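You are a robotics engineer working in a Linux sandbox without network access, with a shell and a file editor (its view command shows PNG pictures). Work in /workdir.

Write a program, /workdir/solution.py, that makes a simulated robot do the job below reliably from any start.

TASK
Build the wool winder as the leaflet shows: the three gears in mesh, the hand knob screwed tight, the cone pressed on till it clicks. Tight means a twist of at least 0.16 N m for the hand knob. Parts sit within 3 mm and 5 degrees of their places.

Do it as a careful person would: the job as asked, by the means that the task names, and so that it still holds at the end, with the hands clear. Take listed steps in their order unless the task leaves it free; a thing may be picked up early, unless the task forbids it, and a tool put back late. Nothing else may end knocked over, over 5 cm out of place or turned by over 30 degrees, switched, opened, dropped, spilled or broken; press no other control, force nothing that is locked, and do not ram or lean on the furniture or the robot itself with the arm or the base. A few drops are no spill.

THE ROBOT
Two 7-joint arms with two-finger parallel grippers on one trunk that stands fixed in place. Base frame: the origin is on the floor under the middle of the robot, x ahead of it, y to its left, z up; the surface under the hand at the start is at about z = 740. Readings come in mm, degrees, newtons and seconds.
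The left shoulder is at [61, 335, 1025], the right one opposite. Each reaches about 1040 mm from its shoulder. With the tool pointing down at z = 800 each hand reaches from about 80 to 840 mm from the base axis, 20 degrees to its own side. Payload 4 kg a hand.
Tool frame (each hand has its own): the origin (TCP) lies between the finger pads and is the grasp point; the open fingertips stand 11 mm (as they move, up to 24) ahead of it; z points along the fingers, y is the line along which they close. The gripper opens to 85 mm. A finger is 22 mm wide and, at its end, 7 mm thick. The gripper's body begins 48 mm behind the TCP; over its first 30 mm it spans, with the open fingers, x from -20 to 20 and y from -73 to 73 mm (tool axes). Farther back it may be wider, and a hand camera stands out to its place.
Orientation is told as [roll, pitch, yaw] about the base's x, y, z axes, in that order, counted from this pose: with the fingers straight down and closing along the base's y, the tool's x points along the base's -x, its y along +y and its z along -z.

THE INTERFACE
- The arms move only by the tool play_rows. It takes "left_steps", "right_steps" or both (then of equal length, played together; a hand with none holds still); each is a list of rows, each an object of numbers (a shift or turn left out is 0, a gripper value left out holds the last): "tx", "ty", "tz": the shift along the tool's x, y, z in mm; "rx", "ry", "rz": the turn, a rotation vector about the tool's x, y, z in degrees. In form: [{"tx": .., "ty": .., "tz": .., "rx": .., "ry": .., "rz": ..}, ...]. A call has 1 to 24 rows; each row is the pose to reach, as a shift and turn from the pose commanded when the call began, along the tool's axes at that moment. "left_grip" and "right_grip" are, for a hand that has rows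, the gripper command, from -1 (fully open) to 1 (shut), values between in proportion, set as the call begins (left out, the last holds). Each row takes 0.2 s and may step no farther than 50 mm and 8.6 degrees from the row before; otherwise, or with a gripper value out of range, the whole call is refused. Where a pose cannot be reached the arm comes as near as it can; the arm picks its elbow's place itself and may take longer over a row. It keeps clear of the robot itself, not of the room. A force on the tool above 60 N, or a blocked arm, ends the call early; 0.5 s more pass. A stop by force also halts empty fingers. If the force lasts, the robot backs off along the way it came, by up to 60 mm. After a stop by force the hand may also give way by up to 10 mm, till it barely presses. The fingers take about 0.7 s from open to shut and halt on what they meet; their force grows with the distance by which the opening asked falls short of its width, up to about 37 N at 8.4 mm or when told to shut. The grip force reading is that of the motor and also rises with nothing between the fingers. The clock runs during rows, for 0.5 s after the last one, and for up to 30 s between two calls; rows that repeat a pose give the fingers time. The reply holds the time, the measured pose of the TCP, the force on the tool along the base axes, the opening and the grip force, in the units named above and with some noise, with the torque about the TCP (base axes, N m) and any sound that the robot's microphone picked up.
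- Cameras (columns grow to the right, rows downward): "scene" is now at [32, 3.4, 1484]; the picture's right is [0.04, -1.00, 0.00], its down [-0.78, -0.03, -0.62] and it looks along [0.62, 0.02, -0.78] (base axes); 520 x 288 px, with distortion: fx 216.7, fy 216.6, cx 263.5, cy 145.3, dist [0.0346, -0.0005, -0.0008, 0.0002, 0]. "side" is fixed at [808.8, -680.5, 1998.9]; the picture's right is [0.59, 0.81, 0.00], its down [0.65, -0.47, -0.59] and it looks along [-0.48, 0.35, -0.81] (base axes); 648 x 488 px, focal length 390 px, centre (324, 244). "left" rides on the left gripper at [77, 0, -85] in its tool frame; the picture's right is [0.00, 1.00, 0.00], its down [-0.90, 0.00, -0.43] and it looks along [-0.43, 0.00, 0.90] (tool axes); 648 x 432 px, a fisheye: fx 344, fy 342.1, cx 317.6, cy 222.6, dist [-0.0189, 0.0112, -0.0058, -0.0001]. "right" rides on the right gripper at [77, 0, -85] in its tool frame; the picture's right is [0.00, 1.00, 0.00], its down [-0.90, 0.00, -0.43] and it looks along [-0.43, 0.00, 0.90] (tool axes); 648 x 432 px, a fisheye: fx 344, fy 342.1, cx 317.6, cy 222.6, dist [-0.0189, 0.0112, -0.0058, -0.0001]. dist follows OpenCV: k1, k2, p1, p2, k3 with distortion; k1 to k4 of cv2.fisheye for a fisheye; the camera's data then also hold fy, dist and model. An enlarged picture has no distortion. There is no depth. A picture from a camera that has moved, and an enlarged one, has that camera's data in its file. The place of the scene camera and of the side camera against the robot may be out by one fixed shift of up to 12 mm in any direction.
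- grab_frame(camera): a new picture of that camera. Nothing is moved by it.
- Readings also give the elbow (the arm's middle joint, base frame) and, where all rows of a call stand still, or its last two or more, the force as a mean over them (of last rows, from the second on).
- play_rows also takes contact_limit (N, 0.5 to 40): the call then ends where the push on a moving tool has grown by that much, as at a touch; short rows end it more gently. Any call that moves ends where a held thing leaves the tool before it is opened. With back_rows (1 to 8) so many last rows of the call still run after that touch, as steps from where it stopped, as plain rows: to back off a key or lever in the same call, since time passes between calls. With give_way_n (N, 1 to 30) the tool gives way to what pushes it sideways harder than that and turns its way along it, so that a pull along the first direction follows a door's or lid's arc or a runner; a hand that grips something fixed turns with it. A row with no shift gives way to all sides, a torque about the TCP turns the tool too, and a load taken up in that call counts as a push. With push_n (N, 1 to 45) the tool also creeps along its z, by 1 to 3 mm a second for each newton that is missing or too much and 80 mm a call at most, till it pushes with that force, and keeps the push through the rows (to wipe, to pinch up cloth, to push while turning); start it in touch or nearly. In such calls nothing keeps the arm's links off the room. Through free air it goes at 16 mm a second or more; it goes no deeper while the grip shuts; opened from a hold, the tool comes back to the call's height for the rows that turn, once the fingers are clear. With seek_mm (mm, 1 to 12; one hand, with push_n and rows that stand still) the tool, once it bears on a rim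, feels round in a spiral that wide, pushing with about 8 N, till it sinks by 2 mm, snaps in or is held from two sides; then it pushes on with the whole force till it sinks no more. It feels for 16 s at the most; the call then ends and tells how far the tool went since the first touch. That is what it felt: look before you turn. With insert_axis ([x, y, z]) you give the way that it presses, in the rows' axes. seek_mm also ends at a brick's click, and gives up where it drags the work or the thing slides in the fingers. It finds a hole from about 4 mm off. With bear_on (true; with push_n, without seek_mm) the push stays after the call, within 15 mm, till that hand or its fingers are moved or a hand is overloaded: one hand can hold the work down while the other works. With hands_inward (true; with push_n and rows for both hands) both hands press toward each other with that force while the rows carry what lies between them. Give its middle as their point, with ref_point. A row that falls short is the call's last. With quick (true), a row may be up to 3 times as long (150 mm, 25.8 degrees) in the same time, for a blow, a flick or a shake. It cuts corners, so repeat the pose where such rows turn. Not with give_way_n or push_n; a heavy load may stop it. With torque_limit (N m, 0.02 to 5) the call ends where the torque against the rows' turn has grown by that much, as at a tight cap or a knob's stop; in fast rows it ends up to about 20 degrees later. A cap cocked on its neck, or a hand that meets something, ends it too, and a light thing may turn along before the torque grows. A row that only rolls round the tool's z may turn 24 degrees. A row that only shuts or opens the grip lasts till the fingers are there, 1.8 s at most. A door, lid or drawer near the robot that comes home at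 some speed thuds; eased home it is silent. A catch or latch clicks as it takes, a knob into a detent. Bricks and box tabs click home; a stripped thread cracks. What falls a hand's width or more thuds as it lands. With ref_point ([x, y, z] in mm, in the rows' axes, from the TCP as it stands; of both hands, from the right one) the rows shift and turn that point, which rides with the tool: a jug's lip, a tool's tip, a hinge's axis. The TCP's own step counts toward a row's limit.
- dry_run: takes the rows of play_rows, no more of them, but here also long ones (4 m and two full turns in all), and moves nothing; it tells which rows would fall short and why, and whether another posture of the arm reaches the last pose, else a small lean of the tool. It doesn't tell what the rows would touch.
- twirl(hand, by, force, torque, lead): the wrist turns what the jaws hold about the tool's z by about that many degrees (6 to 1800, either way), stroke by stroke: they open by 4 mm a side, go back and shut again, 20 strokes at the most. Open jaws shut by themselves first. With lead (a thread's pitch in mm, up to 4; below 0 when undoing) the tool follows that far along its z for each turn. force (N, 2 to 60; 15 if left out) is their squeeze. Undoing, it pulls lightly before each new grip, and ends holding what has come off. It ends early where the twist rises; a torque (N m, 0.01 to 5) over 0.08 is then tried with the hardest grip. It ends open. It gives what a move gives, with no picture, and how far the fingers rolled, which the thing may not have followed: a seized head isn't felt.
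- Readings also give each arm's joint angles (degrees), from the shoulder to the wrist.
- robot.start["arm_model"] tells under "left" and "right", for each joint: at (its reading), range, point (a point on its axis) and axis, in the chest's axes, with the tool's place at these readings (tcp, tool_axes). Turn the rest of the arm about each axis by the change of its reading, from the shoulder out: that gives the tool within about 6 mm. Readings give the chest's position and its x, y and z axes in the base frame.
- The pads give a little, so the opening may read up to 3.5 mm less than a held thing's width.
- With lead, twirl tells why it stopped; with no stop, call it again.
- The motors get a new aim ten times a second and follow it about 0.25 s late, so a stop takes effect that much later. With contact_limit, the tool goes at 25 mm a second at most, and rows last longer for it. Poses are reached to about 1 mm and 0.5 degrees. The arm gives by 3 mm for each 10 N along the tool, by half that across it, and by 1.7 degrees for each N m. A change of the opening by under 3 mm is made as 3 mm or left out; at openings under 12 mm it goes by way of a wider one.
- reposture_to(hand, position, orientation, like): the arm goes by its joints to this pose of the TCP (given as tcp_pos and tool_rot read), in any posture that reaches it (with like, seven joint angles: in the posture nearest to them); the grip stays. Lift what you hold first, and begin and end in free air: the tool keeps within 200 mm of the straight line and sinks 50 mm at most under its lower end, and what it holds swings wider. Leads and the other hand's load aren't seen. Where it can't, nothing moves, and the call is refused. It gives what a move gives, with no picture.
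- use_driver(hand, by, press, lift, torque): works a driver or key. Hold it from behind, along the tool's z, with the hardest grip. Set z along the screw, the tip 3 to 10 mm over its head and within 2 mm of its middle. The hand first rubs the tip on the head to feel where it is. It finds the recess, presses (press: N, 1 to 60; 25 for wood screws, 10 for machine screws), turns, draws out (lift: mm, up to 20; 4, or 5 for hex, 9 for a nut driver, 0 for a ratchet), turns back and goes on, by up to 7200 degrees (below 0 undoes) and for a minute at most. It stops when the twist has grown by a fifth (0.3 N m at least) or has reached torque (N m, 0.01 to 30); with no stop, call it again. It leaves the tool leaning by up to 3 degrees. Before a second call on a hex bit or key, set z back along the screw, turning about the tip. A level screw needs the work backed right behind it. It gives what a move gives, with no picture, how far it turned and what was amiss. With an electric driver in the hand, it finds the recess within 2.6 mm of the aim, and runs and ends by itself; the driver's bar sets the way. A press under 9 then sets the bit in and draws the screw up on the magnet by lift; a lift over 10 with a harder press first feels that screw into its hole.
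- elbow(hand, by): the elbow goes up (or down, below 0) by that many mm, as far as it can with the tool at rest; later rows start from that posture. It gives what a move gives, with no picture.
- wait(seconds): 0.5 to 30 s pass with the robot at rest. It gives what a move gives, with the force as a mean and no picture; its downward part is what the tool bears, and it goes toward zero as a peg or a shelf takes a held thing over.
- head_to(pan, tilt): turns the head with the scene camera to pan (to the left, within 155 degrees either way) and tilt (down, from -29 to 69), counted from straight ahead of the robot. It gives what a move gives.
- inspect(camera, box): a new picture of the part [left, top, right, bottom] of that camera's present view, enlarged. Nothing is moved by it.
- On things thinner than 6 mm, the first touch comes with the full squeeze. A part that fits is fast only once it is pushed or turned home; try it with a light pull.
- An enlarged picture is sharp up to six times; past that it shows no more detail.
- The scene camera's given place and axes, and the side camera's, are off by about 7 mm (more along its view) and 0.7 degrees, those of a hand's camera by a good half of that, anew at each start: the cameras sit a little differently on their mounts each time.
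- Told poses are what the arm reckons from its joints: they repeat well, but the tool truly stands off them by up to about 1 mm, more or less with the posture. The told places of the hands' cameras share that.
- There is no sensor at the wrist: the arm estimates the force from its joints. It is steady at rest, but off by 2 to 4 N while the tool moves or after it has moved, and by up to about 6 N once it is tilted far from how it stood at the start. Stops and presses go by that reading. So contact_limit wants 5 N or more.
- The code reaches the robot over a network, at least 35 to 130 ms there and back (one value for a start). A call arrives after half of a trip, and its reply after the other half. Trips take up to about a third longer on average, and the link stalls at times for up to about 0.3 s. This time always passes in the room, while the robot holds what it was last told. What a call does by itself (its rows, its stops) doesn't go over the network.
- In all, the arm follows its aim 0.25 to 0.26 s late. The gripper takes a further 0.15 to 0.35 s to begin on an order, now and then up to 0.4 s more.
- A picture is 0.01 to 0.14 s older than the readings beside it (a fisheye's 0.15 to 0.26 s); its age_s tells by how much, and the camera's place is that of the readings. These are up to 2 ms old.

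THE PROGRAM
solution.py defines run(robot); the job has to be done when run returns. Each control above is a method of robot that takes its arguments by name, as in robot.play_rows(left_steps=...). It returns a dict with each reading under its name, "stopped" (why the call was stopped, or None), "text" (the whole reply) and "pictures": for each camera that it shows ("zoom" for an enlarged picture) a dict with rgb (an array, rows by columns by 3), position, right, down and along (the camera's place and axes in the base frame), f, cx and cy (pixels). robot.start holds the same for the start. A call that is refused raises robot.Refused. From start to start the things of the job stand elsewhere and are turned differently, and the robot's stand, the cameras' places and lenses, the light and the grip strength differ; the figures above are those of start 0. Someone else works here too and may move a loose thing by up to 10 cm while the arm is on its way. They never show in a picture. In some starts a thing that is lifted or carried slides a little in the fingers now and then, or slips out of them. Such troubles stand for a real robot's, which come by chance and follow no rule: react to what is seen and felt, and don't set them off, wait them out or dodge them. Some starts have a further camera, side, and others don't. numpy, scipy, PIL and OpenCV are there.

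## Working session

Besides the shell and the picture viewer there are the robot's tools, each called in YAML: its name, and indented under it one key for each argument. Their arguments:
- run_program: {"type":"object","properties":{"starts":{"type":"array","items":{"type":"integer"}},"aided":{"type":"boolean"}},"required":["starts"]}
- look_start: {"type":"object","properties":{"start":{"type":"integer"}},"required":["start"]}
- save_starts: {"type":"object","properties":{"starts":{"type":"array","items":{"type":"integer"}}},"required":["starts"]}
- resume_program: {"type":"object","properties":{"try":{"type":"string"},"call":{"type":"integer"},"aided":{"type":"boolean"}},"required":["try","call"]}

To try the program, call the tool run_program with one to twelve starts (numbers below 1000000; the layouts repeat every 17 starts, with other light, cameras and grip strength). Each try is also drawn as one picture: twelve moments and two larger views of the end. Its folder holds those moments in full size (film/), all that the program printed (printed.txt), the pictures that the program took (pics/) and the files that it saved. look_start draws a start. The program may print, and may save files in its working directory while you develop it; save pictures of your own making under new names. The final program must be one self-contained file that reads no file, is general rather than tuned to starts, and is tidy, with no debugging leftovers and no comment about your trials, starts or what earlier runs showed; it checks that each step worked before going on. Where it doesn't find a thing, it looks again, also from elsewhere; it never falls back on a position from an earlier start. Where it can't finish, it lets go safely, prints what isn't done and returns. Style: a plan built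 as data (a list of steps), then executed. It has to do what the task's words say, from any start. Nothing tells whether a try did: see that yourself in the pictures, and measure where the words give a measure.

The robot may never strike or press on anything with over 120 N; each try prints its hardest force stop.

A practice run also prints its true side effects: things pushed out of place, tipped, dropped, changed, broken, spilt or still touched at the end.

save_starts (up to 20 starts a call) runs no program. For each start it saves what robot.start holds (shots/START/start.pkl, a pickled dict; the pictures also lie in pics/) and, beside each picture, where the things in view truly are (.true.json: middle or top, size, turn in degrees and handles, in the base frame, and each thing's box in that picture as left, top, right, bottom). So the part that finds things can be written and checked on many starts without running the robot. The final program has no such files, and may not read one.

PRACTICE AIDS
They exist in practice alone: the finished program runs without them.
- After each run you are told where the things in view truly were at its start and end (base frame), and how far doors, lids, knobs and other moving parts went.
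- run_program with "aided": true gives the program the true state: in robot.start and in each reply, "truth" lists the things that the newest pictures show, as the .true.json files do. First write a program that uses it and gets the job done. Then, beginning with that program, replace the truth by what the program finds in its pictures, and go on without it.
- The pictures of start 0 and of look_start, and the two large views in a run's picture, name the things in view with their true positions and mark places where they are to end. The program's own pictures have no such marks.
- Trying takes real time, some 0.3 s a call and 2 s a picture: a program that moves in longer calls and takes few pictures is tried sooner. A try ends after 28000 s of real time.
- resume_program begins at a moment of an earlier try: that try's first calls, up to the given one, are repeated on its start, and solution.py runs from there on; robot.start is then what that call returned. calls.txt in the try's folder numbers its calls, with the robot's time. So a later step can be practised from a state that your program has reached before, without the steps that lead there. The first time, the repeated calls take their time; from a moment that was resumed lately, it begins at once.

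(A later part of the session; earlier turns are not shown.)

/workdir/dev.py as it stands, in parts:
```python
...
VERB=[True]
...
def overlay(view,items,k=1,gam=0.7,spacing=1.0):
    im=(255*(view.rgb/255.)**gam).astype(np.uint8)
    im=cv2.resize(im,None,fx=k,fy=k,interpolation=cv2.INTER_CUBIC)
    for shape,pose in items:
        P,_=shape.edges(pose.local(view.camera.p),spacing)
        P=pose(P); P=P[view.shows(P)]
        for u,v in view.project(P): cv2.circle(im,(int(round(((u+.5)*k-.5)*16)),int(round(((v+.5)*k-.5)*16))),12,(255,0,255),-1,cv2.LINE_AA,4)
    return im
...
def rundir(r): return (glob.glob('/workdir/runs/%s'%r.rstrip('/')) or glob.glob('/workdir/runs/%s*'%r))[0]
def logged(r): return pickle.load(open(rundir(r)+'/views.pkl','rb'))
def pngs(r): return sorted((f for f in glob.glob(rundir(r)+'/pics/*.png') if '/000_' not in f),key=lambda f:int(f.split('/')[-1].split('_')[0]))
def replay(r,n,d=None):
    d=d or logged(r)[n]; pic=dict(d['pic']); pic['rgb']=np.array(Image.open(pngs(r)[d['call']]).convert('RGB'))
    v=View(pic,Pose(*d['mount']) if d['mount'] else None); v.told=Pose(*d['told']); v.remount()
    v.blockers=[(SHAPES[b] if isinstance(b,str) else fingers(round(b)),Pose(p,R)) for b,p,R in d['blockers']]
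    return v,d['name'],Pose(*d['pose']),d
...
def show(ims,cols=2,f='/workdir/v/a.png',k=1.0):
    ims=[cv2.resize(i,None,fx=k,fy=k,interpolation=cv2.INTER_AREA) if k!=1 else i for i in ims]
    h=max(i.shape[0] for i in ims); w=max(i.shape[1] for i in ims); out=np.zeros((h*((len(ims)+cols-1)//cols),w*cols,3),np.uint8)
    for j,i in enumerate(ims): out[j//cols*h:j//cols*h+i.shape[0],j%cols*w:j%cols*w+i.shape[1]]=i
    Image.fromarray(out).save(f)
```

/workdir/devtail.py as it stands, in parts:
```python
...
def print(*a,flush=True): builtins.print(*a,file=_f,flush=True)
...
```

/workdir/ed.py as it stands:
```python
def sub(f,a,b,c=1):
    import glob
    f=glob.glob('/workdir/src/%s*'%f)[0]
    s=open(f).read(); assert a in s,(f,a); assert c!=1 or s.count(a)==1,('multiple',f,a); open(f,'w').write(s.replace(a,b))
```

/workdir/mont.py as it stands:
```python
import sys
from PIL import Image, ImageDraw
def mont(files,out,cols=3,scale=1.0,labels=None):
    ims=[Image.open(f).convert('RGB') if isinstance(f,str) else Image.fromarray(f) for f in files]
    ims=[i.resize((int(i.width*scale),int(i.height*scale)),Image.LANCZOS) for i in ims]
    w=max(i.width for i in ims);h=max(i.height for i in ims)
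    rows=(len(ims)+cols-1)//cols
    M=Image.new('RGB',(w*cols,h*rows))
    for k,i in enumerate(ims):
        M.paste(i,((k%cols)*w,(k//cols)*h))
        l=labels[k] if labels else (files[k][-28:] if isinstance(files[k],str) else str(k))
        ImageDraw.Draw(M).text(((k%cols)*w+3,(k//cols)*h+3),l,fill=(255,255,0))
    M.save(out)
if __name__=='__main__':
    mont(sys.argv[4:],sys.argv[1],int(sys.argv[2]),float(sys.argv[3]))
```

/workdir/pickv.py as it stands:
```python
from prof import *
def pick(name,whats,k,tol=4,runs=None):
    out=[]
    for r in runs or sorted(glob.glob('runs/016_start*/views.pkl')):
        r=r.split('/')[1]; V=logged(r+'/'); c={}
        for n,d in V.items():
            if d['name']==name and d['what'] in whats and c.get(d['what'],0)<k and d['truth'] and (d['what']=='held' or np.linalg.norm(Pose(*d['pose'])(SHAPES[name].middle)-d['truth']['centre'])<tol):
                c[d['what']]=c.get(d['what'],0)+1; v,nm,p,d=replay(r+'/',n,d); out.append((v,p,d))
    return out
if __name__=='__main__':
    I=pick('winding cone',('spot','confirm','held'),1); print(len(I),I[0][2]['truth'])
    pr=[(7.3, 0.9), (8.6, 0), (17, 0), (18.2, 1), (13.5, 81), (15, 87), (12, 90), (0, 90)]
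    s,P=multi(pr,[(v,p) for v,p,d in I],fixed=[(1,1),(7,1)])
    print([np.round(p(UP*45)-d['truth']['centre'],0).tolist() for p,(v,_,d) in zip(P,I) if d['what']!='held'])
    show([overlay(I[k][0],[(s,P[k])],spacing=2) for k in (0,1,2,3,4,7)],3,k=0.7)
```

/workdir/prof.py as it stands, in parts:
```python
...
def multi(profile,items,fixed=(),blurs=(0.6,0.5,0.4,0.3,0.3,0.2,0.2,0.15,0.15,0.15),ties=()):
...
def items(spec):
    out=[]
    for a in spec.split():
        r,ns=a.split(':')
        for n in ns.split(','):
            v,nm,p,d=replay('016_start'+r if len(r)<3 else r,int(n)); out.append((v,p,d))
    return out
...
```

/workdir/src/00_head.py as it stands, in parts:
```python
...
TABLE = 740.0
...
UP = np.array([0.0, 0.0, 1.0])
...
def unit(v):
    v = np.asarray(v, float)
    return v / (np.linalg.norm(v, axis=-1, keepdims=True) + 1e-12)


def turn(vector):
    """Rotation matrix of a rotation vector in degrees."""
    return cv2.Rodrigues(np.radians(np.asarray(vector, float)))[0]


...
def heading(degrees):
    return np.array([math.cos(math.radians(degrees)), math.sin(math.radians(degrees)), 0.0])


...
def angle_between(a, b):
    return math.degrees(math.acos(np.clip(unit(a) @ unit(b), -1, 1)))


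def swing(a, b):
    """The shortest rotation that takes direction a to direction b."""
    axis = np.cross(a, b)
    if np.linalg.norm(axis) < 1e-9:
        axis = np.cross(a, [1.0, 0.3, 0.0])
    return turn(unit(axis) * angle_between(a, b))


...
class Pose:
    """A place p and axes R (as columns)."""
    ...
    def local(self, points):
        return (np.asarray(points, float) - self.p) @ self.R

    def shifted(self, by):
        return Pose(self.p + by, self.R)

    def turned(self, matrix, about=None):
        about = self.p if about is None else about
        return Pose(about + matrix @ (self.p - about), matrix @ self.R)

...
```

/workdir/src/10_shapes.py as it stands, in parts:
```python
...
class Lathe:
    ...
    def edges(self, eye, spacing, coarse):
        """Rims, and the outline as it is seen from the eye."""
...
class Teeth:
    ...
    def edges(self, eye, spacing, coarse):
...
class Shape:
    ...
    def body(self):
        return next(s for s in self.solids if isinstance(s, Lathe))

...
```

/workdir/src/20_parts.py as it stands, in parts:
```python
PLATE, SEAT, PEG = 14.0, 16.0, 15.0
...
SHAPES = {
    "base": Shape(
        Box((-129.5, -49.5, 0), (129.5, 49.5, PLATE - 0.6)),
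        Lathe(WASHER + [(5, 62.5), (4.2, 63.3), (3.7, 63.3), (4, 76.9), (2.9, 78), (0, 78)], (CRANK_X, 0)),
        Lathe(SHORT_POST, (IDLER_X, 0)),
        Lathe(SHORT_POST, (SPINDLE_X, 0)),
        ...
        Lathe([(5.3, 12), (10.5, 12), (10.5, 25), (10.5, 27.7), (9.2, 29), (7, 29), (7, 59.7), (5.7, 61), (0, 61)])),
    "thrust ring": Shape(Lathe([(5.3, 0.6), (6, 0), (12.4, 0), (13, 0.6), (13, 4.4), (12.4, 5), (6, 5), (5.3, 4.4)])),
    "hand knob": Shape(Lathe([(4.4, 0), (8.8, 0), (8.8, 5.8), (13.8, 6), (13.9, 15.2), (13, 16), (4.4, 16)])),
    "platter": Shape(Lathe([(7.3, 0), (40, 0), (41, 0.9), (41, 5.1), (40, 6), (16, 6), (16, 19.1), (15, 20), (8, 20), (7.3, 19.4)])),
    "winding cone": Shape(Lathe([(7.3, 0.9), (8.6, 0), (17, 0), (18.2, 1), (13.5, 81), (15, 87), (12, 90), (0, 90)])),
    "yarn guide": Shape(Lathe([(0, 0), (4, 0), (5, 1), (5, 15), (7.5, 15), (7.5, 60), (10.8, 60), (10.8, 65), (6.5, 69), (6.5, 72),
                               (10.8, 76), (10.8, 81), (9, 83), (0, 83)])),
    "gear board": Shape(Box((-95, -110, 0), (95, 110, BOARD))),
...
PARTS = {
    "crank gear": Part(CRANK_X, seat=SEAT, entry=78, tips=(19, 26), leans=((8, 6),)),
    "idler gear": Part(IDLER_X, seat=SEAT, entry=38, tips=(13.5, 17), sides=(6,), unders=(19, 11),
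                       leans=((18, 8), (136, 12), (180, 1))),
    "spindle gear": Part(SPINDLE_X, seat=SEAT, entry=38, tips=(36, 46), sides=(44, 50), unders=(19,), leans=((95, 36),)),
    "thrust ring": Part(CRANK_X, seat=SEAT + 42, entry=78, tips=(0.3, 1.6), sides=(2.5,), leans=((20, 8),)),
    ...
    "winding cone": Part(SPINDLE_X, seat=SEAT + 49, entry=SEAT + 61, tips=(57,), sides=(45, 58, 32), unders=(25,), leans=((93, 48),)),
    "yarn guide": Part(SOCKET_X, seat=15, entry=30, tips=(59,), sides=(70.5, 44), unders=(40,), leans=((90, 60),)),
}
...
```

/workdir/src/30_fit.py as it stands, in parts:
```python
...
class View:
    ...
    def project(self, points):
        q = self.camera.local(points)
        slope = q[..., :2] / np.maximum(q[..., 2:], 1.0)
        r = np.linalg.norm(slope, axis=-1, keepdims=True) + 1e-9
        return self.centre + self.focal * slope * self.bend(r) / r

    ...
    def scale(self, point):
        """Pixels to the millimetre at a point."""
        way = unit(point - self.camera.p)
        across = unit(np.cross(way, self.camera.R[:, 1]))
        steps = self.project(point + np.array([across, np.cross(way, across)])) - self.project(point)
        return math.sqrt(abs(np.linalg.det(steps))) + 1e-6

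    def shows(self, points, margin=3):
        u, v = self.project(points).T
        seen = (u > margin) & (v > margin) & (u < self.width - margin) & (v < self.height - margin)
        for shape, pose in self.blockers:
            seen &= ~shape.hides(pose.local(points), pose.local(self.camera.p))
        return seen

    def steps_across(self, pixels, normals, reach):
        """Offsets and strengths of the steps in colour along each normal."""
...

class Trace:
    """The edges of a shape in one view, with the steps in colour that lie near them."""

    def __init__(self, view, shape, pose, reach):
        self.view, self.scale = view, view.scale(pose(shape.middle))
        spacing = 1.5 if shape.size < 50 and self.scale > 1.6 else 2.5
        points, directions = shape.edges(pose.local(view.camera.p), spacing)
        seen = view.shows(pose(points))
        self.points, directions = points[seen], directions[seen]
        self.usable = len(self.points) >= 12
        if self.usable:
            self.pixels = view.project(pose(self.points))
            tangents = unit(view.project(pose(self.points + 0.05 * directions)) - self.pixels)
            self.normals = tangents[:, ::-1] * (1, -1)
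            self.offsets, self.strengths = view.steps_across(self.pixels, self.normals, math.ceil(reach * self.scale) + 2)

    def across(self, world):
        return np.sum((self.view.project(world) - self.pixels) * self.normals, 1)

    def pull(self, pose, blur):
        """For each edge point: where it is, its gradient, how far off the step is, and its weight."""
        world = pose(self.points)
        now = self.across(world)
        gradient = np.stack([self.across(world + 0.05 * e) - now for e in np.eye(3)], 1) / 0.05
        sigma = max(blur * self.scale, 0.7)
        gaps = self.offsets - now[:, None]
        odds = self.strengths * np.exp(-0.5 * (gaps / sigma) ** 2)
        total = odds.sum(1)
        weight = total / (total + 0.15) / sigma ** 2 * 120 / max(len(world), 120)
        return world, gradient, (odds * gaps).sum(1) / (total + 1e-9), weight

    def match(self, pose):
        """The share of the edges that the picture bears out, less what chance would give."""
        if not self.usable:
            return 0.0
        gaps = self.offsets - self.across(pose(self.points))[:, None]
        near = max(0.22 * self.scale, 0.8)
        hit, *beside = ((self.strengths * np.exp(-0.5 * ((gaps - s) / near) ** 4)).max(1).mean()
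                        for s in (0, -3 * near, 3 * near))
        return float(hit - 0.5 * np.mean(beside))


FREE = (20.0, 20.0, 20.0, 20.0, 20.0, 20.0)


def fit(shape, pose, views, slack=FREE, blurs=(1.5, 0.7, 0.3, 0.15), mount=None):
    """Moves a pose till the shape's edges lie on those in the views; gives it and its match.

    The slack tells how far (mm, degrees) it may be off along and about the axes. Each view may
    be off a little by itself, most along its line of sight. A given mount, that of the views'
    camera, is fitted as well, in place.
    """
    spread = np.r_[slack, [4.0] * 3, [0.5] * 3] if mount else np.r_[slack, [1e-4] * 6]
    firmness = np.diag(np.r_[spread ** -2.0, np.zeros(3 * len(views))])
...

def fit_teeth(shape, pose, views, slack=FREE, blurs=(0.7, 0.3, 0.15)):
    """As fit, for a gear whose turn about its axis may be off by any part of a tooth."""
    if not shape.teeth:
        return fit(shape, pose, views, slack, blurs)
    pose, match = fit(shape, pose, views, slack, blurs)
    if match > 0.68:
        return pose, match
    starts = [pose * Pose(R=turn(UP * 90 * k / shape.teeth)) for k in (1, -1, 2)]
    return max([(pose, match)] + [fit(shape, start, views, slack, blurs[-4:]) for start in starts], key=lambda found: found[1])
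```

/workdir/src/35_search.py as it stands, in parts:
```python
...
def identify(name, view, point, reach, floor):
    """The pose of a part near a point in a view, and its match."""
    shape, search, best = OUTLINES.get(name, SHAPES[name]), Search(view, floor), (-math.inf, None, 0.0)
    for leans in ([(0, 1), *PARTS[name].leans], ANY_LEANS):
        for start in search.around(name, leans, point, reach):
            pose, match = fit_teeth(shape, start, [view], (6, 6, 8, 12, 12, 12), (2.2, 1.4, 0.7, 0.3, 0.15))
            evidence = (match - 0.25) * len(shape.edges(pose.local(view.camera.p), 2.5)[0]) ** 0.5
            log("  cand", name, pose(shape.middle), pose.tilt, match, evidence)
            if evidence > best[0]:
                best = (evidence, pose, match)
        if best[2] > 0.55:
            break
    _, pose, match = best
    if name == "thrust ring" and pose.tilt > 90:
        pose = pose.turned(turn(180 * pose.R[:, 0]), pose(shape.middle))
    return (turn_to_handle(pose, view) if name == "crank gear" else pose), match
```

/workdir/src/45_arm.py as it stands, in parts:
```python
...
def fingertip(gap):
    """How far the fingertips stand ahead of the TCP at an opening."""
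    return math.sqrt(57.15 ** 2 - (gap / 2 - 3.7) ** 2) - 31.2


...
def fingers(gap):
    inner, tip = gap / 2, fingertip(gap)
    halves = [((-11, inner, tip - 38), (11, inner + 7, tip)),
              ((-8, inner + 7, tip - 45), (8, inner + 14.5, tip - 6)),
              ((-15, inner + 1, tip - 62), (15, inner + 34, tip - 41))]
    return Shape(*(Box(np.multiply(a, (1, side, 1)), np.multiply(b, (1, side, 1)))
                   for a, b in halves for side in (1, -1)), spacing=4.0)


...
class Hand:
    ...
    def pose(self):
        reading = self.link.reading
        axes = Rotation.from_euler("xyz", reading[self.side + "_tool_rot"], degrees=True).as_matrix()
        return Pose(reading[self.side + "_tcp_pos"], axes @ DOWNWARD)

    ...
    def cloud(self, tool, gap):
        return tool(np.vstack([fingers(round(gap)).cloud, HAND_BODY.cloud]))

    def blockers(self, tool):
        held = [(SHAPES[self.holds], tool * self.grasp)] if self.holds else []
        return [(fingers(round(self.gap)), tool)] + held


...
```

View /workdir/v/a.png

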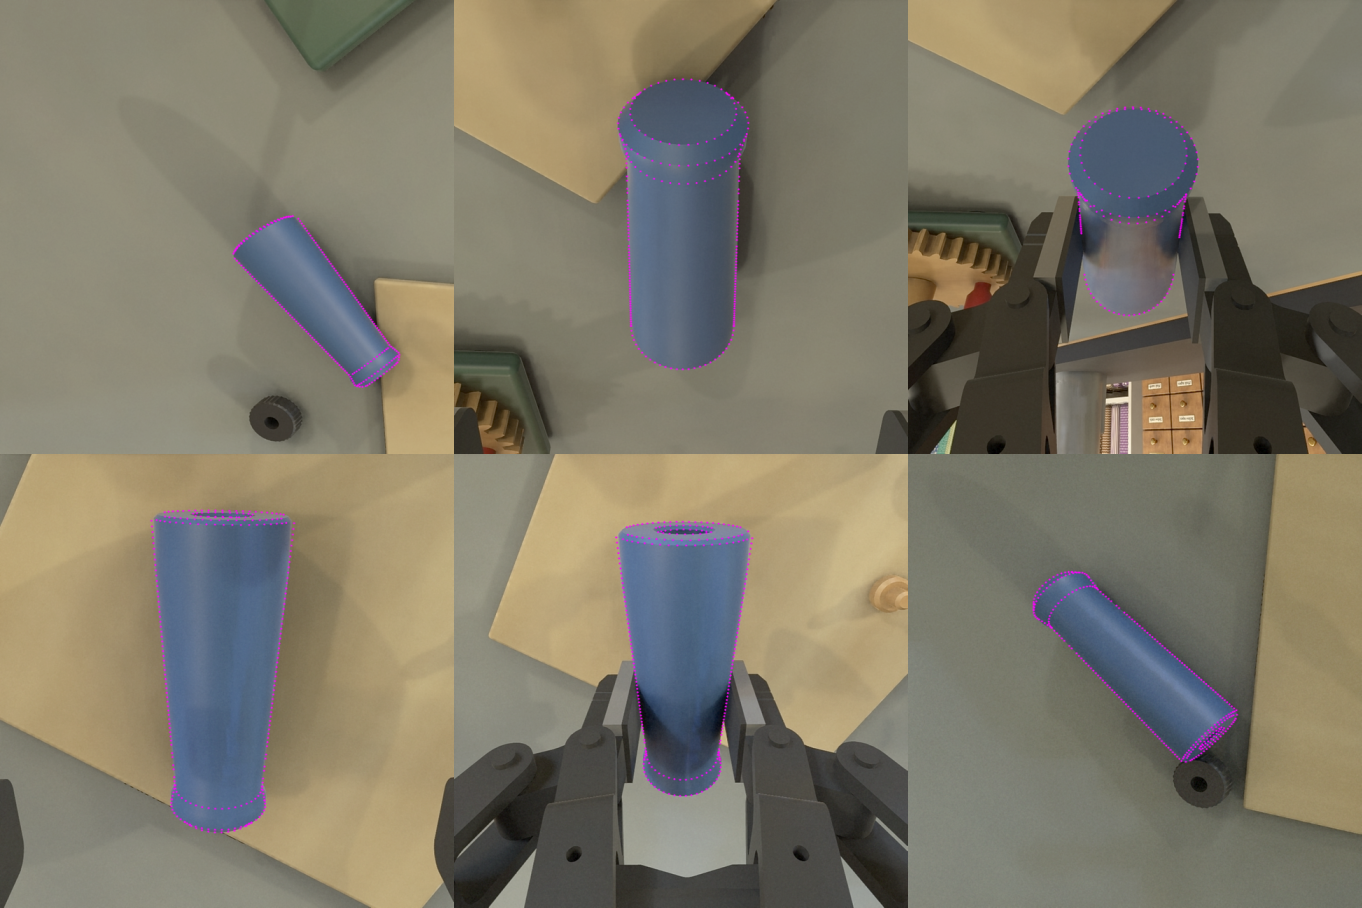

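```bash
cd /workdir; cat > t.py <<'E'
from pickv import *
I=pick('winding cone',('spot','confirm','held'),1)
pr=[(7.2, 1), (8.4, 0), (17, 0), (18, 1),(18,9), (13.5, 81), (15, 87), (12, 90), (0, 90)]
s,P=multi(pr,[(v,p) for v,p,d in I],fixed=[(1,1),(8,1)])
for name,fx in (('hand knob',[(0,1),(-1,1)]),('thrust ring',[(1,1),(5,1)]),('platter',[(0,1),(7,1)])):
    I=[i for i in pick(name,('confirm','held'),1) if min(i[1].tilt,180-i[1].tilt)<2]; print(name,len(I),I[0][2]['truth'])
    pr=SHAPES[name].body.profile
    s,P=multi(pr,[(v,p) for v,p,d in I],fixed=[(j%len(pr),c) for j,c in fx],blurs=(.3,.3,.2,.2,.15,.15,.15))
E
python3 t.py
```

```text
[(7.2, 1.0), (8.37, 0.0), (16.78, 0.0), (18.05, 0.97), (18.05, 9.09), (13.49, 80.55), (14.83, 86.98), (11.85, 90.0), (0.0, 90.0)]
[0.66 0.71 0.64 0.68 0.73 0.66 0.61 0.68 0.74 0.62 0.67 0.65 0.7  0.69 0.64 0.65 0.66 0.64 0.69 0.66 0.47 0.7  0.67] 0.6627028495784478
hand knob 14 {'name': 'hand knob', 'centre': [475.0, -365.0, 748.0], 'size': [28.0, 28.0, 16.0], 'yaw': 139.0, 'tilt': 0, 'foot_top_z': [740.0, 756.0]}
[(4.62, 0.0), (8.8, 0.0), (8.8, 5.8), (13.89, 5.98), (13.89, 14.8), (13.15, 16.0), (4.37, 16.0)]
[0.78 0.78 0.74 0.76 0.7  0.72 0.75 0.72 0.71 0.63 0.74 0.73 0.72 0.7 ] 0.7270517915159405
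thrust ring 16 {'name': 'thrust ring', 'centre': [655.0, -406.0, 757.0], 'size': [26.0, 26.0, 5.0], 'yaw': -84.0, 'tilt': 0, 'foot_top_z': [755.0, 760.0]}
[(5.35, 0.55), (5.66, 0.0), (12.94, 0.0), (13.06, 0.32), (13.06, 4.15), (12.49, 5.0), (5.98, 5.0), (5.39, 4.26)]
[0.76 0.8  0.72 0.77 0.7  0.7  0.8  0.69 0.69 0.7  0.76 0.64 0.69 0.77 0.68 0.77] 0.7272326414933813
platter 14 {'name': 'platter', 'centre': [650.0, -288.0, 758.0], 'size': [82.0, 82.0, 20.0], 'yaw': 22.0, 'tilt': 0, 'foot_top_z': [748.0, 768.0]}
[(7.56, 0.0), (40.0, 0.0), (41.28, 0.69), (41.28, 4.64), (40.3, 6.01), (16.1, 6.01), (16.1, 18.78), (15.12, 20.0), (7.94, 20.0), (7.39, 19.27)]
[0.72 0.75 0.69 0.68 0.63 0.7  0.67 0.69 0.62 0.61 0.67 0.68 0.66 0.65] 0.6727509804751354
```

```bash
cd /workdir; python3 - <<'E'
from dev import *
V=logged('016_start0')
for n,d in list(V.items()):
    if d['what']=='held' and n<135: print(n,d['name'],d['told'][0].round(2),(d['pose'][0]-d['told'][0]).round(2),d['pic'].get('age_s'))
E
```

```text
57 crank gear [ 77.81  -0.3  -84.56] [-78.19   0.46 129.43] 0.204
59 crank gear [ 76.36  -0.82 -84.57] [-78.37   0.28 129.4 ] 0.192
60 crank gear [ 76.43  -0.46 -84.87] [-78.39   0.08 129.38] 0.195
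67 idler gear [ 77.11  -1.02 -84.79] [-77.5    0.51 124.75] 0.19
70 idler gear [ 76.49  -0.72 -84.86] [-77.44   0.33 124.56] 0.215
71 idler gear [ 76.28  -0.87 -84.84] [-77.65   0.27 124.56] 0.218
79 spindle gear [ 77.16  -0.71 -84.76] [-76.89   0.67 146.4 ] 0.209
82 spindle gear [ 77.09  -0.86 -84.89] [-76.9    0.58 146.48] 0.189
83 spindle gear [ 77.21  -0.78 -85.23] [-76.85   0.41 146.54] 0.192
90 thrust ring [ 76.86   0.76 -83.6 ] [-76.95  -0.57 108.79] 0.179
92 thrust ring [ 76.41   0.19 -83.24] [-77.16  -0.5  108.93] 0.181
93 thrust ring [ 76.58   0.49 -83.67] [-77.25  -0.66 108.96] 0.19
100 hand knob [ 76.54   0.36 -83.3 ] [-76.49  -0.45 112.75] 0.182
102 hand knob [ 76.15   0.05 -83.64] [-76.44  -0.43 112.64] 0.184
103 hand knob [ 76.11   0.31 -83.52] [-76.53  -0.44 112.7 ] 0.16
115 platter [ 77.36  -0.2  -83.6 ] [-77.13  -0.52 116.81] 0.179
117 platter [ 77.11   0.12 -83.57] [-77.07  -0.63 116.85] 0.18
118 platter [ 77.47   0.11 -83.57] [-77.1   -0.59 116.76] 0.167
125 winding cone [ 77.58   0.05 -83.44] [-115.81   -1.58  125.44] 0.164
127 winding cone [ 75.94   0.09 -83.59] [-115.66   -1.41  125.56] 0.166
128 winding cone [ 76.63   0.07 -83.6 ] [-115.74   -1.5   125.48] 0.166
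```

```bash
cd /workdir; cp -r src src_v1; cat > t.py <<'E'
from ed import sub
import re
s=open('src/30_fit.py').read()
a=s.index('class Trace:'); b=s.index('FREE = (')
s=s[:a]+'''class Trace:
    """The edges of a shape in one view, with the steps in colour that lie near them."""

    def __init__(self, view, shape, pose, reach):
        self.view, self.scale = view, min(view.scale(pose(shape.middle)), 16.0)
        self.near = max(0.24 * self.scale, 0.8)
        self.spacing = 1.5 if shape.size < 50 and self.scale > 1.6 else 2.5
        points, directions = shape.edges(pose.local(view.camera.p), self.spacing)
        seen = view.shows(pose(points))
        self.points, directions = points[seen], directions[seen]
        self.usable = len(self.points) >= 12
        if self.usable:
            self.pixels = view.project(pose(self.points))
            tangents = unit(view.project(pose(self.points + 0.05 * directions)) - self.pixels)
            self.normals = tangents[:, ::-1] * (1, -1)
            self.offsets, self.strengths = view.steps_across(self.pixels, self.normals, math.ceil(reach * self.scale) + 2)

    @cached_property
    def shares(self):
        """What each point counts for: less where many fall on the same bit of the picture."""
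        stretch = self.spacing * self.scale
        a, b = cKDTree(self.pixels).query_pairs(stretch, output_type="ndarray").T
        apart = self.pixels[a] - self.pixels[b]
        overlap = ((1 - np.linalg.norm(apart, axis=1) / stretch) * np.sum(self.normals[a] * self.normals[b], 1) ** 2
                   * np.exp(-0.5 * (np.sum(apart * self.normals[a], 1) / self.near) ** 2))
        return 1 / (1 + np.bincount(np.r_[a, b], np.r_[overlap, overlap], len(self.pixels)))

    def across(self, world):
        return np.sum((self.view.project(world) - self.pixels) * self.normals, 1)

    def gradient(self, world):
        return np.stack([self.across(world + 0.05 * e) - self.across(world) for e in np.eye(3)], 1) / 0.05

    def pull(self, pose, blur):
        """For each edge point: where it is, its gradient, how far off the step is, and its weight."""
        world = pose(self.points)
        sigma = max(blur * self.scale, 0.7)
        gaps = self.offsets - self.across(world)[:, None]
        odds = self.strengths * np.exp(-0.5 * (gaps / sigma) ** 2)
        total = odds.sum(1)
        weight = self.shares * total / (total + 0.15) / sigma ** 2 * 120 / max(self.shares.sum(), 120)
        return world, self.gradient(world), (odds * gaps).sum(1) / (total + 1e-9), weight

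    def match(self, pose):
        """The share of the edges that the picture bears out, in every direction, less what chance would give."""
        if not self.usable:
            return 0.0
        gaps = self.offsets - self.across(pose(self.points))[:, None]
        hit, *beside = ((self.strengths * np.exp(-0.5 * ((gaps - s) / self.near) ** 4)).max(1)
                        for s in (0, -3 * self.near, 3 * self.near))
        borne = hit - 0.5 * np.mean(beside, 0)
        facing = (np.array([heading(a)[:2] for a in range(0, 180, 20)]) @ self.normals.T) ** 4 * self.shares
        weakest = np.min(facing @ borne / (facing.sum(1) + 1.0))
        return math.sqrt(max(np.average(borne, weights=self.shares), 0) * max(weakest, 0))

    def nudged(self, pose, middle, slack):
        """The pose near a given one whose edges lie best on the steps, found by ever finer random trials."""
        world = pose(self.points)
        gradient = self.gradient(world)
        rows = np.c_[gradient, np.radians(np.cross(world - middle, gradient))]
        shares, reach = self.shares / self.shares.sum(), self.offsets.shape[1] // 2
        ticks = np.arange(-reach, reach + 0.1, 0.5)
        table = np.stack([(self.strengths * np.exp(-0.5 * ((self.offsets - t) / self.near) ** 2)).max(1) for t in ticks], 1)
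        table[:, [0, -1]] = 0
        firmness = np.diag(np.array(slack, float) ** -2)
        spread = np.linalg.cholesky(np.linalg.inv(rows.T @ (rows * shares[:, None]) / (0.6 * self.scale) ** 2 + 2 * firmness))
        random, best = np.random.default_rng(0), np.zeros((1, 6))
        for width in (1.0, 0.55, 0.3, 0.17, 0.1):
            trials = np.vstack([best, random.choice(best, 900) + width * random.normal(size=(900, 6)) @ spread.T])
            cells = np.clip(np.round(2 * (trials @ rows.T + reach)), 0, len(ticks) - 1).astype(int)
            scores = table[np.arange(len(rows)), cells] @ shares - 0.005 * np.sum(trials @ firmness * trials, 1)
            best = trials[np.argsort(-scores)[:round(40 * width)]]
        return pose.turned(turn(best[0, 3:]), middle).shifted(best[0, :3])


'''+s[b:]
a=s.index('def fit_teeth(')
s=s[:a]+'''def best_fit(shape, pose, view, slack, blurs=(1.5, 0.7)):
    """As fit, from several starts: edges may lie on their neighbours' steps, and teeth on the gaps."""
    fine = (0.3, 0.15)
    found = [fit(shape, pose, [view], slack, fine), fit(shape, pose, [view], slack, blurs + fine)]
    if shape.teeth and max(match for _, match in found) < 0.62:
        starts = [found[-1][0] * Pose(R=turn(UP * 90 * k / shape.teeth)) for k in (1, -1, 2)]
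        found += [fit(shape, start, [view], slack, blurs[-2:] + fine) for start in starts]
    for start, _ in found[:2] if shape.round else [max(found, key=lambda f: f[1])]:
        trace = Trace(view, shape, start, 3.0)
        if trace.usable:
            nudged = trace.nudged(start, start(shape.middle), slack)
            if shape.round:
                nudged = Pose(nudged.p, swing(start.axis, nudged.axis) @ start.R)
            found.append(fit(shape, nudged, [view], slack, fine))
    return max(found, key=lambda f: f[1])
'''
s=s.replace("FREE = (20.0, 20.0, 20.0, 20.0, 20.0, 20.0)\n\n\n","").replace("slack=FREE, ","slack, ")
open('src/30_fit.py','w').write(s)
sub('20','(13.8, 6), (13.9, 15.2), (13, 16), (4.4, 16)','(13.9, 6), (13.9, 14.8), (13.1, 16), (4.4, 16)')
sub('20','[(5.3, 0.6), (6, 0), (12.4, 0), (13, 0.6), (13, 4.4), (12.4, 5), (6, 5), (5.3, 4.4)]','[(5.35, 0.7), (6, 0), (12.45, 0), (13, 0.7), (13, 4.2), (12.45, 5), (6, 5), (5.35, 4.3)]')
sub('20','[(7.3, 0), (40, 0), (41, 0.9), (41, 5.1), (40, 6), (16, 6), (16, 19.1), (15, 20), (8, 20), (7.3, 19.4)]','[(7.4, 0), (40.1, 0), (41.1, 0.9), (41.1, 4.8), (40.1, 6), (16, 6), (16, 18.8), (15, 20), (8, 20),\n                            (7.4, 19.3)]')
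sub('20','[(7.3, 0.9), (8.6, 0), (17, 0), (18.2, 1), (13.5, 81), (15, 87), (12, 90), (0, 90)]','[(7.2, 1), (8.4, 0), (16.8, 0), (18.2, 1), (13.6, 80.6), (14.9, 87), (11.9, 90), (0, 90)]')
sub('20','''[(0, 0), (4, 0), (5, 1), (5, 15), (7.5, 15), (7.5, 60), (10.8, 60), (10.8, 65), (6.5, 69), (6.5, 72),
                               (10.8, 76), (10.8, 81), (9, 83), (0, 83)]''','''[(0, 0), (3.8, 0), (5, 1.2), (5, 16), (7, 16), (8, 17), (8, 60), (11, 60), (11, 65), (7, 69),
                               (7, 72), (11, 76), (11, 81), (9, 83), (0, 83)]''')
sub('20','seat=15, entry=30','seat=SEAT, entry=30')
sub('45','math.sqrt(57.15 ** 2 - (gap / 2 - 3.7) ** 2) - 31.2','math.sqrt(57.15 ** 2 - (gap / 2 - 5) ** 2) - 32.8')
sub('45','''((-11, inner, tip - 38), (11, inner + 7, tip)),
              ((-8, inner + 7, tip - 45), (8, inner + 14.5, tip - 6)),
              ((-15, inner + 1, tip - 62), (15, inner + 34, tip - 41))''','''((-11, inner, tip - 37), (11, inner + 7, tip)),
              ((-8, inner + 7, tip - 44), (8, inner + 14.5, tip - 5)),
              ((-15, inner + 1, tip - 61), (15, inner + 34, tip - 40))''')
sub('35','fit_teeth(shape, start, [view], (6, 6, 8, 12, 12, 12), (2.2, 1.4, 0.7, 0.3, 0.15))','best_fit(shape, start, view, (6, 6, 8, 12, 12, 12), (2.2, 1.4, 0.7))')
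E
python3 t.py
cat > ev1.py <<'E'
from pickv import *
VERB[0]=False
rng=np.random.default_rng(1)
for name in PARTS:
    I=[i for i in pick(name,('confirm','held'),2,tol=6)][:36]; sh=SHAPES[name]; R=[]; t0=time.time()
    for v,p,d in I:
        if d['what']=='held': v.blockers=v.blockers[:1]
        ref,m0=best_fit(sh,p,v,(4,4,4,6,6,6)); 
        ref2,m02=best_fit(sh,ref,v,(4,4,4,6,6,6))
        if m02>m0: ref,m0=ref2,m02
        st=ref.turned(turn(rng.normal(size=3)*2),ref(sh.middle)).shifted(rng.normal(size=3)*1.0)
        a,ma=fit(sh,st,[v],(4,4,3,4,4,6),(2,1.2,.7,.3,.15)); b,mb=best_fit(sh,st,v,(4,4,3,4,4,6),(2,1.2,.7))
        e=lambda q:max(np.linalg.norm(q(sh.middle)-ref(sh.middle)),angle_between(q.axis,ref.axis)/2)
        te=abs(ref.tilt-d['truth']['tilt']) if d['what']!='held' else 0
        R.append((m0,ma,mb,e(a),e(b),te))
    R=np.array(R); print(name,len(R),'match',np.percentile(R[:,0],[0,10,50]),'old bad',(R[:,3]>1).sum(),'new bad',(R[:,4]>1).sum(),R[R[:,4]>1][:,[0,2,4]].round(2).tolist(),'tilt err',np.sort(R[:,5])[-3:],'%.2fs'%((time.time()-t0)/len(R)/3.3),flush=True)
E
python3 ev1.py
```

```text
crank gear 36 match [0.62 0.69 0.74] old bad 2 new bad 0 [] tilt err [0.35 0.36 0.38] 0.11s
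idler gear 36 match [0.6  0.65 0.73] old bad 2 new bad 1 [[0.75, 0.26, 3.93]] tilt err [0.44 0.56 0.57] 0.09s
spindle gear 36 match [0.61 0.64 0.71] old bad 0 new bad 0 [] tilt err [0.29 0.3  0.38] 0.08s
thrust ring 36 match [0.36 0.6  0.65] old bad 9 new bad 0 [] tilt err [0.62 0.62 1.82] 0.08s
hand knob 32 match [0.59 0.66 0.69] old bad 5 new bad 1 [[0.66, 0.46, 2.91]] tilt err [0.54 0.56 0.72] 0.07s
platter 28 match [0.55 0.58 0.65] old bad 0 new bad 0 [] tilt err [0.38 0.39 0.48] 0.15s
winding cone 28 match [0.5  0.55 0.67] old bad 5 new bad 2 [[0.51, 0.32, 4.3], [0.63, 0.34, 2.79]] tilt err [0.31 0.49 0.52] 0.07s
yarn guide 28 match [0.31 0.59 0.69] old bad 2 new bad 1 [[0.31, 0.27, 7.86]] tilt err [0.43 0.47 0.54] 0.08s
```

```bash
cd /workdir; cat > t.py <<'E'
s=open('src/30_fit.py').read()
a=s.index('def best_fit(')
s=s[:a]+'''def best_fit(shape, pose, view, slack, blurs=(1.5, 0.7), attempts=4):
    """As fit, from several starts: edges may lie on their neighbours' steps, and teeth on the gaps."""
    fine, random = (0.3, 0.15), np.random.default_rng(0)

    def nudge(start):
        trace = Trace(view, shape, start, 3.0)
        nudged = trace.nudged(start(shape.middle), slack) if trace.usable else start
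        return Pose(nudged.p, swing(start.axis, nudged.axis) @ start.R) if shape.round else nudged

    found, start = [fit(shape, nudge(pose), [view], slack, fine)], pose
    for attempt in range(attempts):
        rough = [fit(shape, start, [view], slack, blurs + fine)]
        if shape.teeth and rough[0][1] < 0.58:
            turns = [rough[0][0] * Pose(R=turn(UP * 90 * k / shape.teeth)) for k in (1, -1, 2)]
            rough += [fit(shape, turned, [view], slack, blurs[-2:] + fine) for turned in turns]
        found += rough + [fit(shape, nudge(max(rough, key=lambda f: f[1])[0]), [view], slack, fine)]
        if max(match for _, match in found) > 0.54:
            break
        jolt = 0.5 * random.normal(size=6) * slack
        start = pose.turned(swing(pose.axis, turn(jolt[3:]) @ pose.axis), pose(shape.middle)).shifted(jolt[:3])
    return max(found, key=lambda f: f[1])
'''
s=s.replace('''    def nudged(self, pose, middle, slack):
        """The pose near a given one whose''','''    def nudged(self, middle, slack):
        """The pose near the traced one whose''').replace('''        world = pose(self.points)
        gradient = self.gradient(world)
        rows = np.c_''','''        world = self.pose(self.points)
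        gradient = self.gradient(world)
        rows = np.c_''').replace("return pose.turned(turn(best[0, 3:]), middle)","return self.pose.turned(turn(best[0, 3:]), middle)").replace("self.view, self.scale = view, min","self.view, self.pose, self.scale = view, pose, min")
open('src/30_fit.py','w').write(s)
from ed import sub
sub('35','(2.2, 1.4, 0.7))','(2.2, 1.4, 0.7), attempts=1)')
E
python3 t.py
cat > ev2.py <<'E'
from dev import *
import sys
VERB[0]=False
def job(a):
    r,n,d=a; v,name,p,d=replay(r,n,d); sh=SHAPES[name]; point=[x for x in d['args'] if isinstance(x,np.ndarray)][0]; t0=time.time()
    c=np.array(d['truth']['centre']); reach=0.7*sh.size+10
    pose,m=identify(name,v,point,reach,TABLE+6)
    inview=np.linalg.norm(v.project(c)-v.project(point))/v.scale(point)<reach*1.2
    return r,n,name,bool(inview),float(np.linalg.norm(pose(sh.middle)-c)),abs(pose.tilt-d['truth']['tilt']),m,pose.tilt,pose(sh.cloud)[:,2].min()-TABLE,time.time()-t0
if __name__=='__main__':
    from multiprocessing import Pool
    J=[]
    for r in sorted(glob.glob(sys.argv[1]+'/views.pkl')):
        r=r.split('/')[1]; seen=set()
        for n,d in logged(r).items():
            if d['what']=='spot' and d['truth']:
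                k=(d['name'],*np.round([x for x in d['args'] if isinstance(x,np.ndarray)][0][:2]/20),*np.round(d['told'][0]/60))
                if k not in seen: seen.add(k); J.append((r,n,d))
    print(len(J)); R=Pool(2).map(job,J,4); pickle.dump(R,open('ev2.pkl','wb'))
    for name in PARTS:
        T=[x for x in R if x[2]==name and x[4]<7 and x[5]<8]; F=[x for x in R if x[2]==name and not(x[4]<7 and x[5]<8)]
        print(name,'true',len(T),np.sort([x[6] for x in T])[:5],'false',len(F),[(x[0][9:],x[1],round(x[6],2),round(x[4]),round(x[8])) for x in sorted(F,key=lambda x:-x[6])[:5]],'missed',[(x[0][9:],x[1],round(x[6],2)) for x in F if x[3]])
    print(np.mean([x[-1] for x in R]))
E
export OMP_NUM_THREADS=1 OPENBLAS_NUM_THREADS=1; python3 ev2.py 'runs/016_start*'
```

```text
226
crank gear true 11 [0.64 0.67 0.69 0.69 0.69] false 0 [] missed []
idler gear true 11 [0.71 0.73 0.73 0.73 0.73] false 4 [('1', 13, 0.91, 11, -6), ('16', 13, 0.91, 11, -4), ('10', 15, 0.86, 11, -4), ('14', 18, 0.23, 737, 13)] missed [('1', 13, 0.91), ('10', 15, 0.86), ('16', 13, 0.91)]
spindle gear true 14 [0.59 0.59 0.6  0.63 0.65] false 6 [('14', 32, 0.21, 555, 15), ('0', 22, 0.2, 588, 35), ('7', 23, 0.2, 510, 7), ('8', 22, 0.2, 546, 13), ('10', 24, 0.18, 544, 21)] missed []
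thrust ring true 16 [0.39 0.51 0.52 0.53 0.54] false 17 [('14', 532, 0.41, 413, 10), ('14', 188, 0.41, 103, 14), ('14', 685, 0.38, 101, 1), ('14', 161, 0.36, 108, 2), ('14', 170, 0.35, 460, -10)] missed []
hand knob true 13 [0.62 0.62 0.62 0.64 0.67] false 52 [('10', 237, 0.5, 5, 58), ('10', 520, 0.37, 247, -1), ('10', 226, 0.37, 165, -1), ('10', 657, 0.37, 248, -4), ('10', 1320, 0.36, 166, 0)] missed [('10', 1620, 0.26)]
platter true 11 [0.43 0.46 0.46 0.5  0.5 ] false 0 [] missed []
winding cone true 12 [0.5  0.51 0.52 0.54 0.55] false 0 [] missed []
yarn guide true 24 [0.43 0.45 0.49 0.5  0.5 ] false 35 [('13', 366, 0.32, 59, 29), ('13', 465, 0.25, 319, 1), ('4', 433, 0.2, 277, 0), ('4', 424, 0.2, 274, -22), ('12', 62, 0.19, 370, 2)] missed [('13', 366, 0.32)]
0.7052856493840175
```

```bash
cd /workdir; cat > t.py <<'E'
from dev import *
R=pickle.load(open('ev2.pkl','rb'))
L=[('1',13),('14',532),('14',188),('10',237),('10',520),('10',226)]+[(x[0][9:],x[1]) for nm in ('platter','thrust ring','yarn guide') for x in sorted([x for x in R if x[2]==nm and x[4]<7 and x[5]<8],key=lambda x:x[6])[:1]]
ims=[]
for r,n in L:
    v,name,p,d=replay('016_start'+r,n); sh=SHAPES[name]; point=[x for x in d['args'] if isinstance(x,np.ndarray)][0]
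    VERB[0]=n==13
    pose,m=identify(name,v,point,0.7*sh.size+10,TABLE+6); print(r,n,name,m,pose.tilt)
    ims.append(overlay(v,[(sh,pose)],spacing=2))
show(ims,3,k=0.65)
E
python3 t.py
```

```text
  cand idler gear [480.22 358.15 760.24] 17.08 0.76 8.07
  cand idler gear [480.8  354.51 748.38] 162.95 0.91 8.28
  cand idler gear [477.78 354.32 746.45] 161.25 0.64 4.64
  cand idler gear [477.78 354.39 746.53] 161.41 0.65 4.65
1 13 idler gear 0.9127922122612451 162.95125895566233
14 532 thrust ring 0.4129671304284823 71.16032221646346
14 188 thrust ring 0.4085877691641756 5.646255693267561
10 237 hand knob 0.5031476165433584 13.76916148495375
10 520 hand knob 0.37499153093631726 84.49930202436597
10 226 hand knob 0.3739610981043236 67.1823507796807
16 41 platter 0.4332622146030419 0.05615193062277836
4 150 thrust ring 0.38546102081183975 2.9202604743104645
7 221 yarn guide 0.4314525245864151 95.58800111019765
```

View /workdir/v/a.png

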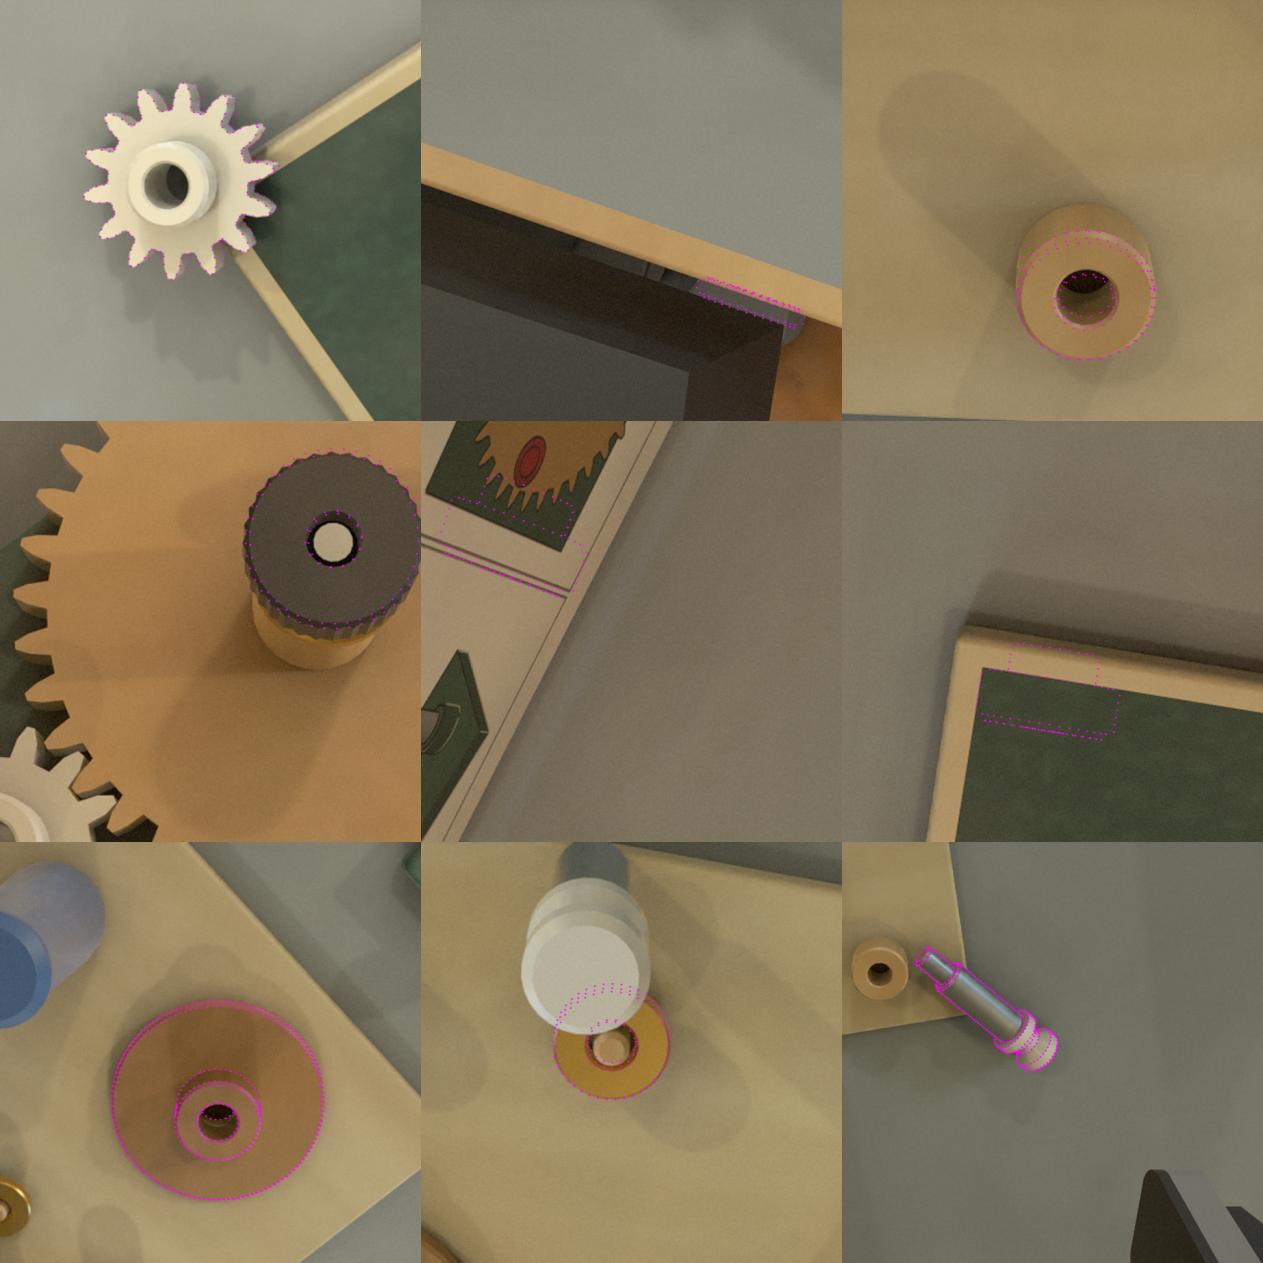

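```bash
cd /workdir; cat > t.py <<'E'
from pickv import *
def tint(v,sh,p):
    P=sh.cloud[::max(1,len(sh.cloud)//300)]; P=p(P); P=P[v.shows(P)]
    t=cv2.remap(v.tone,v.project(P).astype(np.float32)[None],None,cv2.INTER_LINEAR)[0]
    return np.median(np.c_[t[:,0]-t[:,1],t[:,2]-t[:,1],t[:,1]],0)
for name in PARTS:
    I=pick(name,('spot','confirm','POST'),2,tol=6); A=np.array([tint(v,SHAPES[name],p) for v,p,d in I])
    print(name,len(A),'min',A.min(0),'med',np.median(A,0),'max',A.max(0))
R=pickle.load(open('ev2.pkl','rb')); VERB[0]=False
for x in sorted([x for x in R if x[4]>20],key=lambda x:-x[6])[:14]:
    v,name,p,d=replay(x[0],x[1]); sh=SHAPES[name]; point=[y for y in d['args'] if isinstance(y,np.ndarray)][0]
    pose,m=identify(name,v,point,0.7*sh.size+10,TABLE+6); print(name,x[1],round(m,2),tint(v,sh,pose))
E
python3 t.py
```

```text
crank gear 44 min [ 0.23 -0.57  4.22] med [ 0.3  -0.51  4.54] max [ 0.35 -0.42  4.76]
idler gear 46 min [ 0.05 -0.33  4.25] med [ 0.09 -0.27  4.65] max [ 0.15 -0.2   5.12]
spindle gear 43 min [ 0.14 -0.91  3.79] med [ 0.26 -0.76  4.14] max [ 0.41 -0.59  4.41]
thrust ring 42 min [ 0.27 -0.92  3.98] med [ 0.32 -0.83  4.2 ] max [ 0.37 -0.69  4.87]
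hand knob 37 min [ 0.02 -0.27  3.57] med [ 0.06 -0.16  3.82] max [ 0.15 -0.09  4.13]
platter 32 min [ 0.3  -0.64  4.  ] med [ 0.35 -0.55  4.31] max [ 0.4  -0.46  4.57]
winding cone 32 min [-0.25 -0.01  3.98] med [-0.11  0.17  4.35] max [0.01 0.28 4.56]
yarn guide 39 min [-0.03 -0.28  4.18] med [ 0.06 -0.21  4.59] max [ 0.1  -0.13  5.28]
thrust ring 532 0.41 [ 0.1  -0.2   4.18]
thrust ring 188 0.41 [ 0.3  -0.54  4.64]
thrust ring 685 0.38 [ 0.3  -0.54  4.75]
hand knob 520 0.37 [ 0.19 -0.32  4.19]
hand knob 226 0.37 [-0.05 -0.34  3.99]
hand knob 657 0.37 [ 0.19 -0.33  4.2 ]
hand knob 1320 0.36 [ 0.16 -0.37  4.14]
thrust ring 161 0.36 [ 0.3  -0.54  4.68]
thrust ring 170 0.35 [ 0.34 -0.52  4.18]
hand knob 392 0.33 [ 0.16 -0.24  4.07]
hand knob 945 0.33 [ 0.19 -0.32  4.3 ]
yarn guide 366 0.32 [ 0.07 -0.25  4.8 ]
hand knob 401 0.32 [ 0.19 -0.32  4.17]
hand knob 190 0.32 [-0.16 -0.27  4.35]
```

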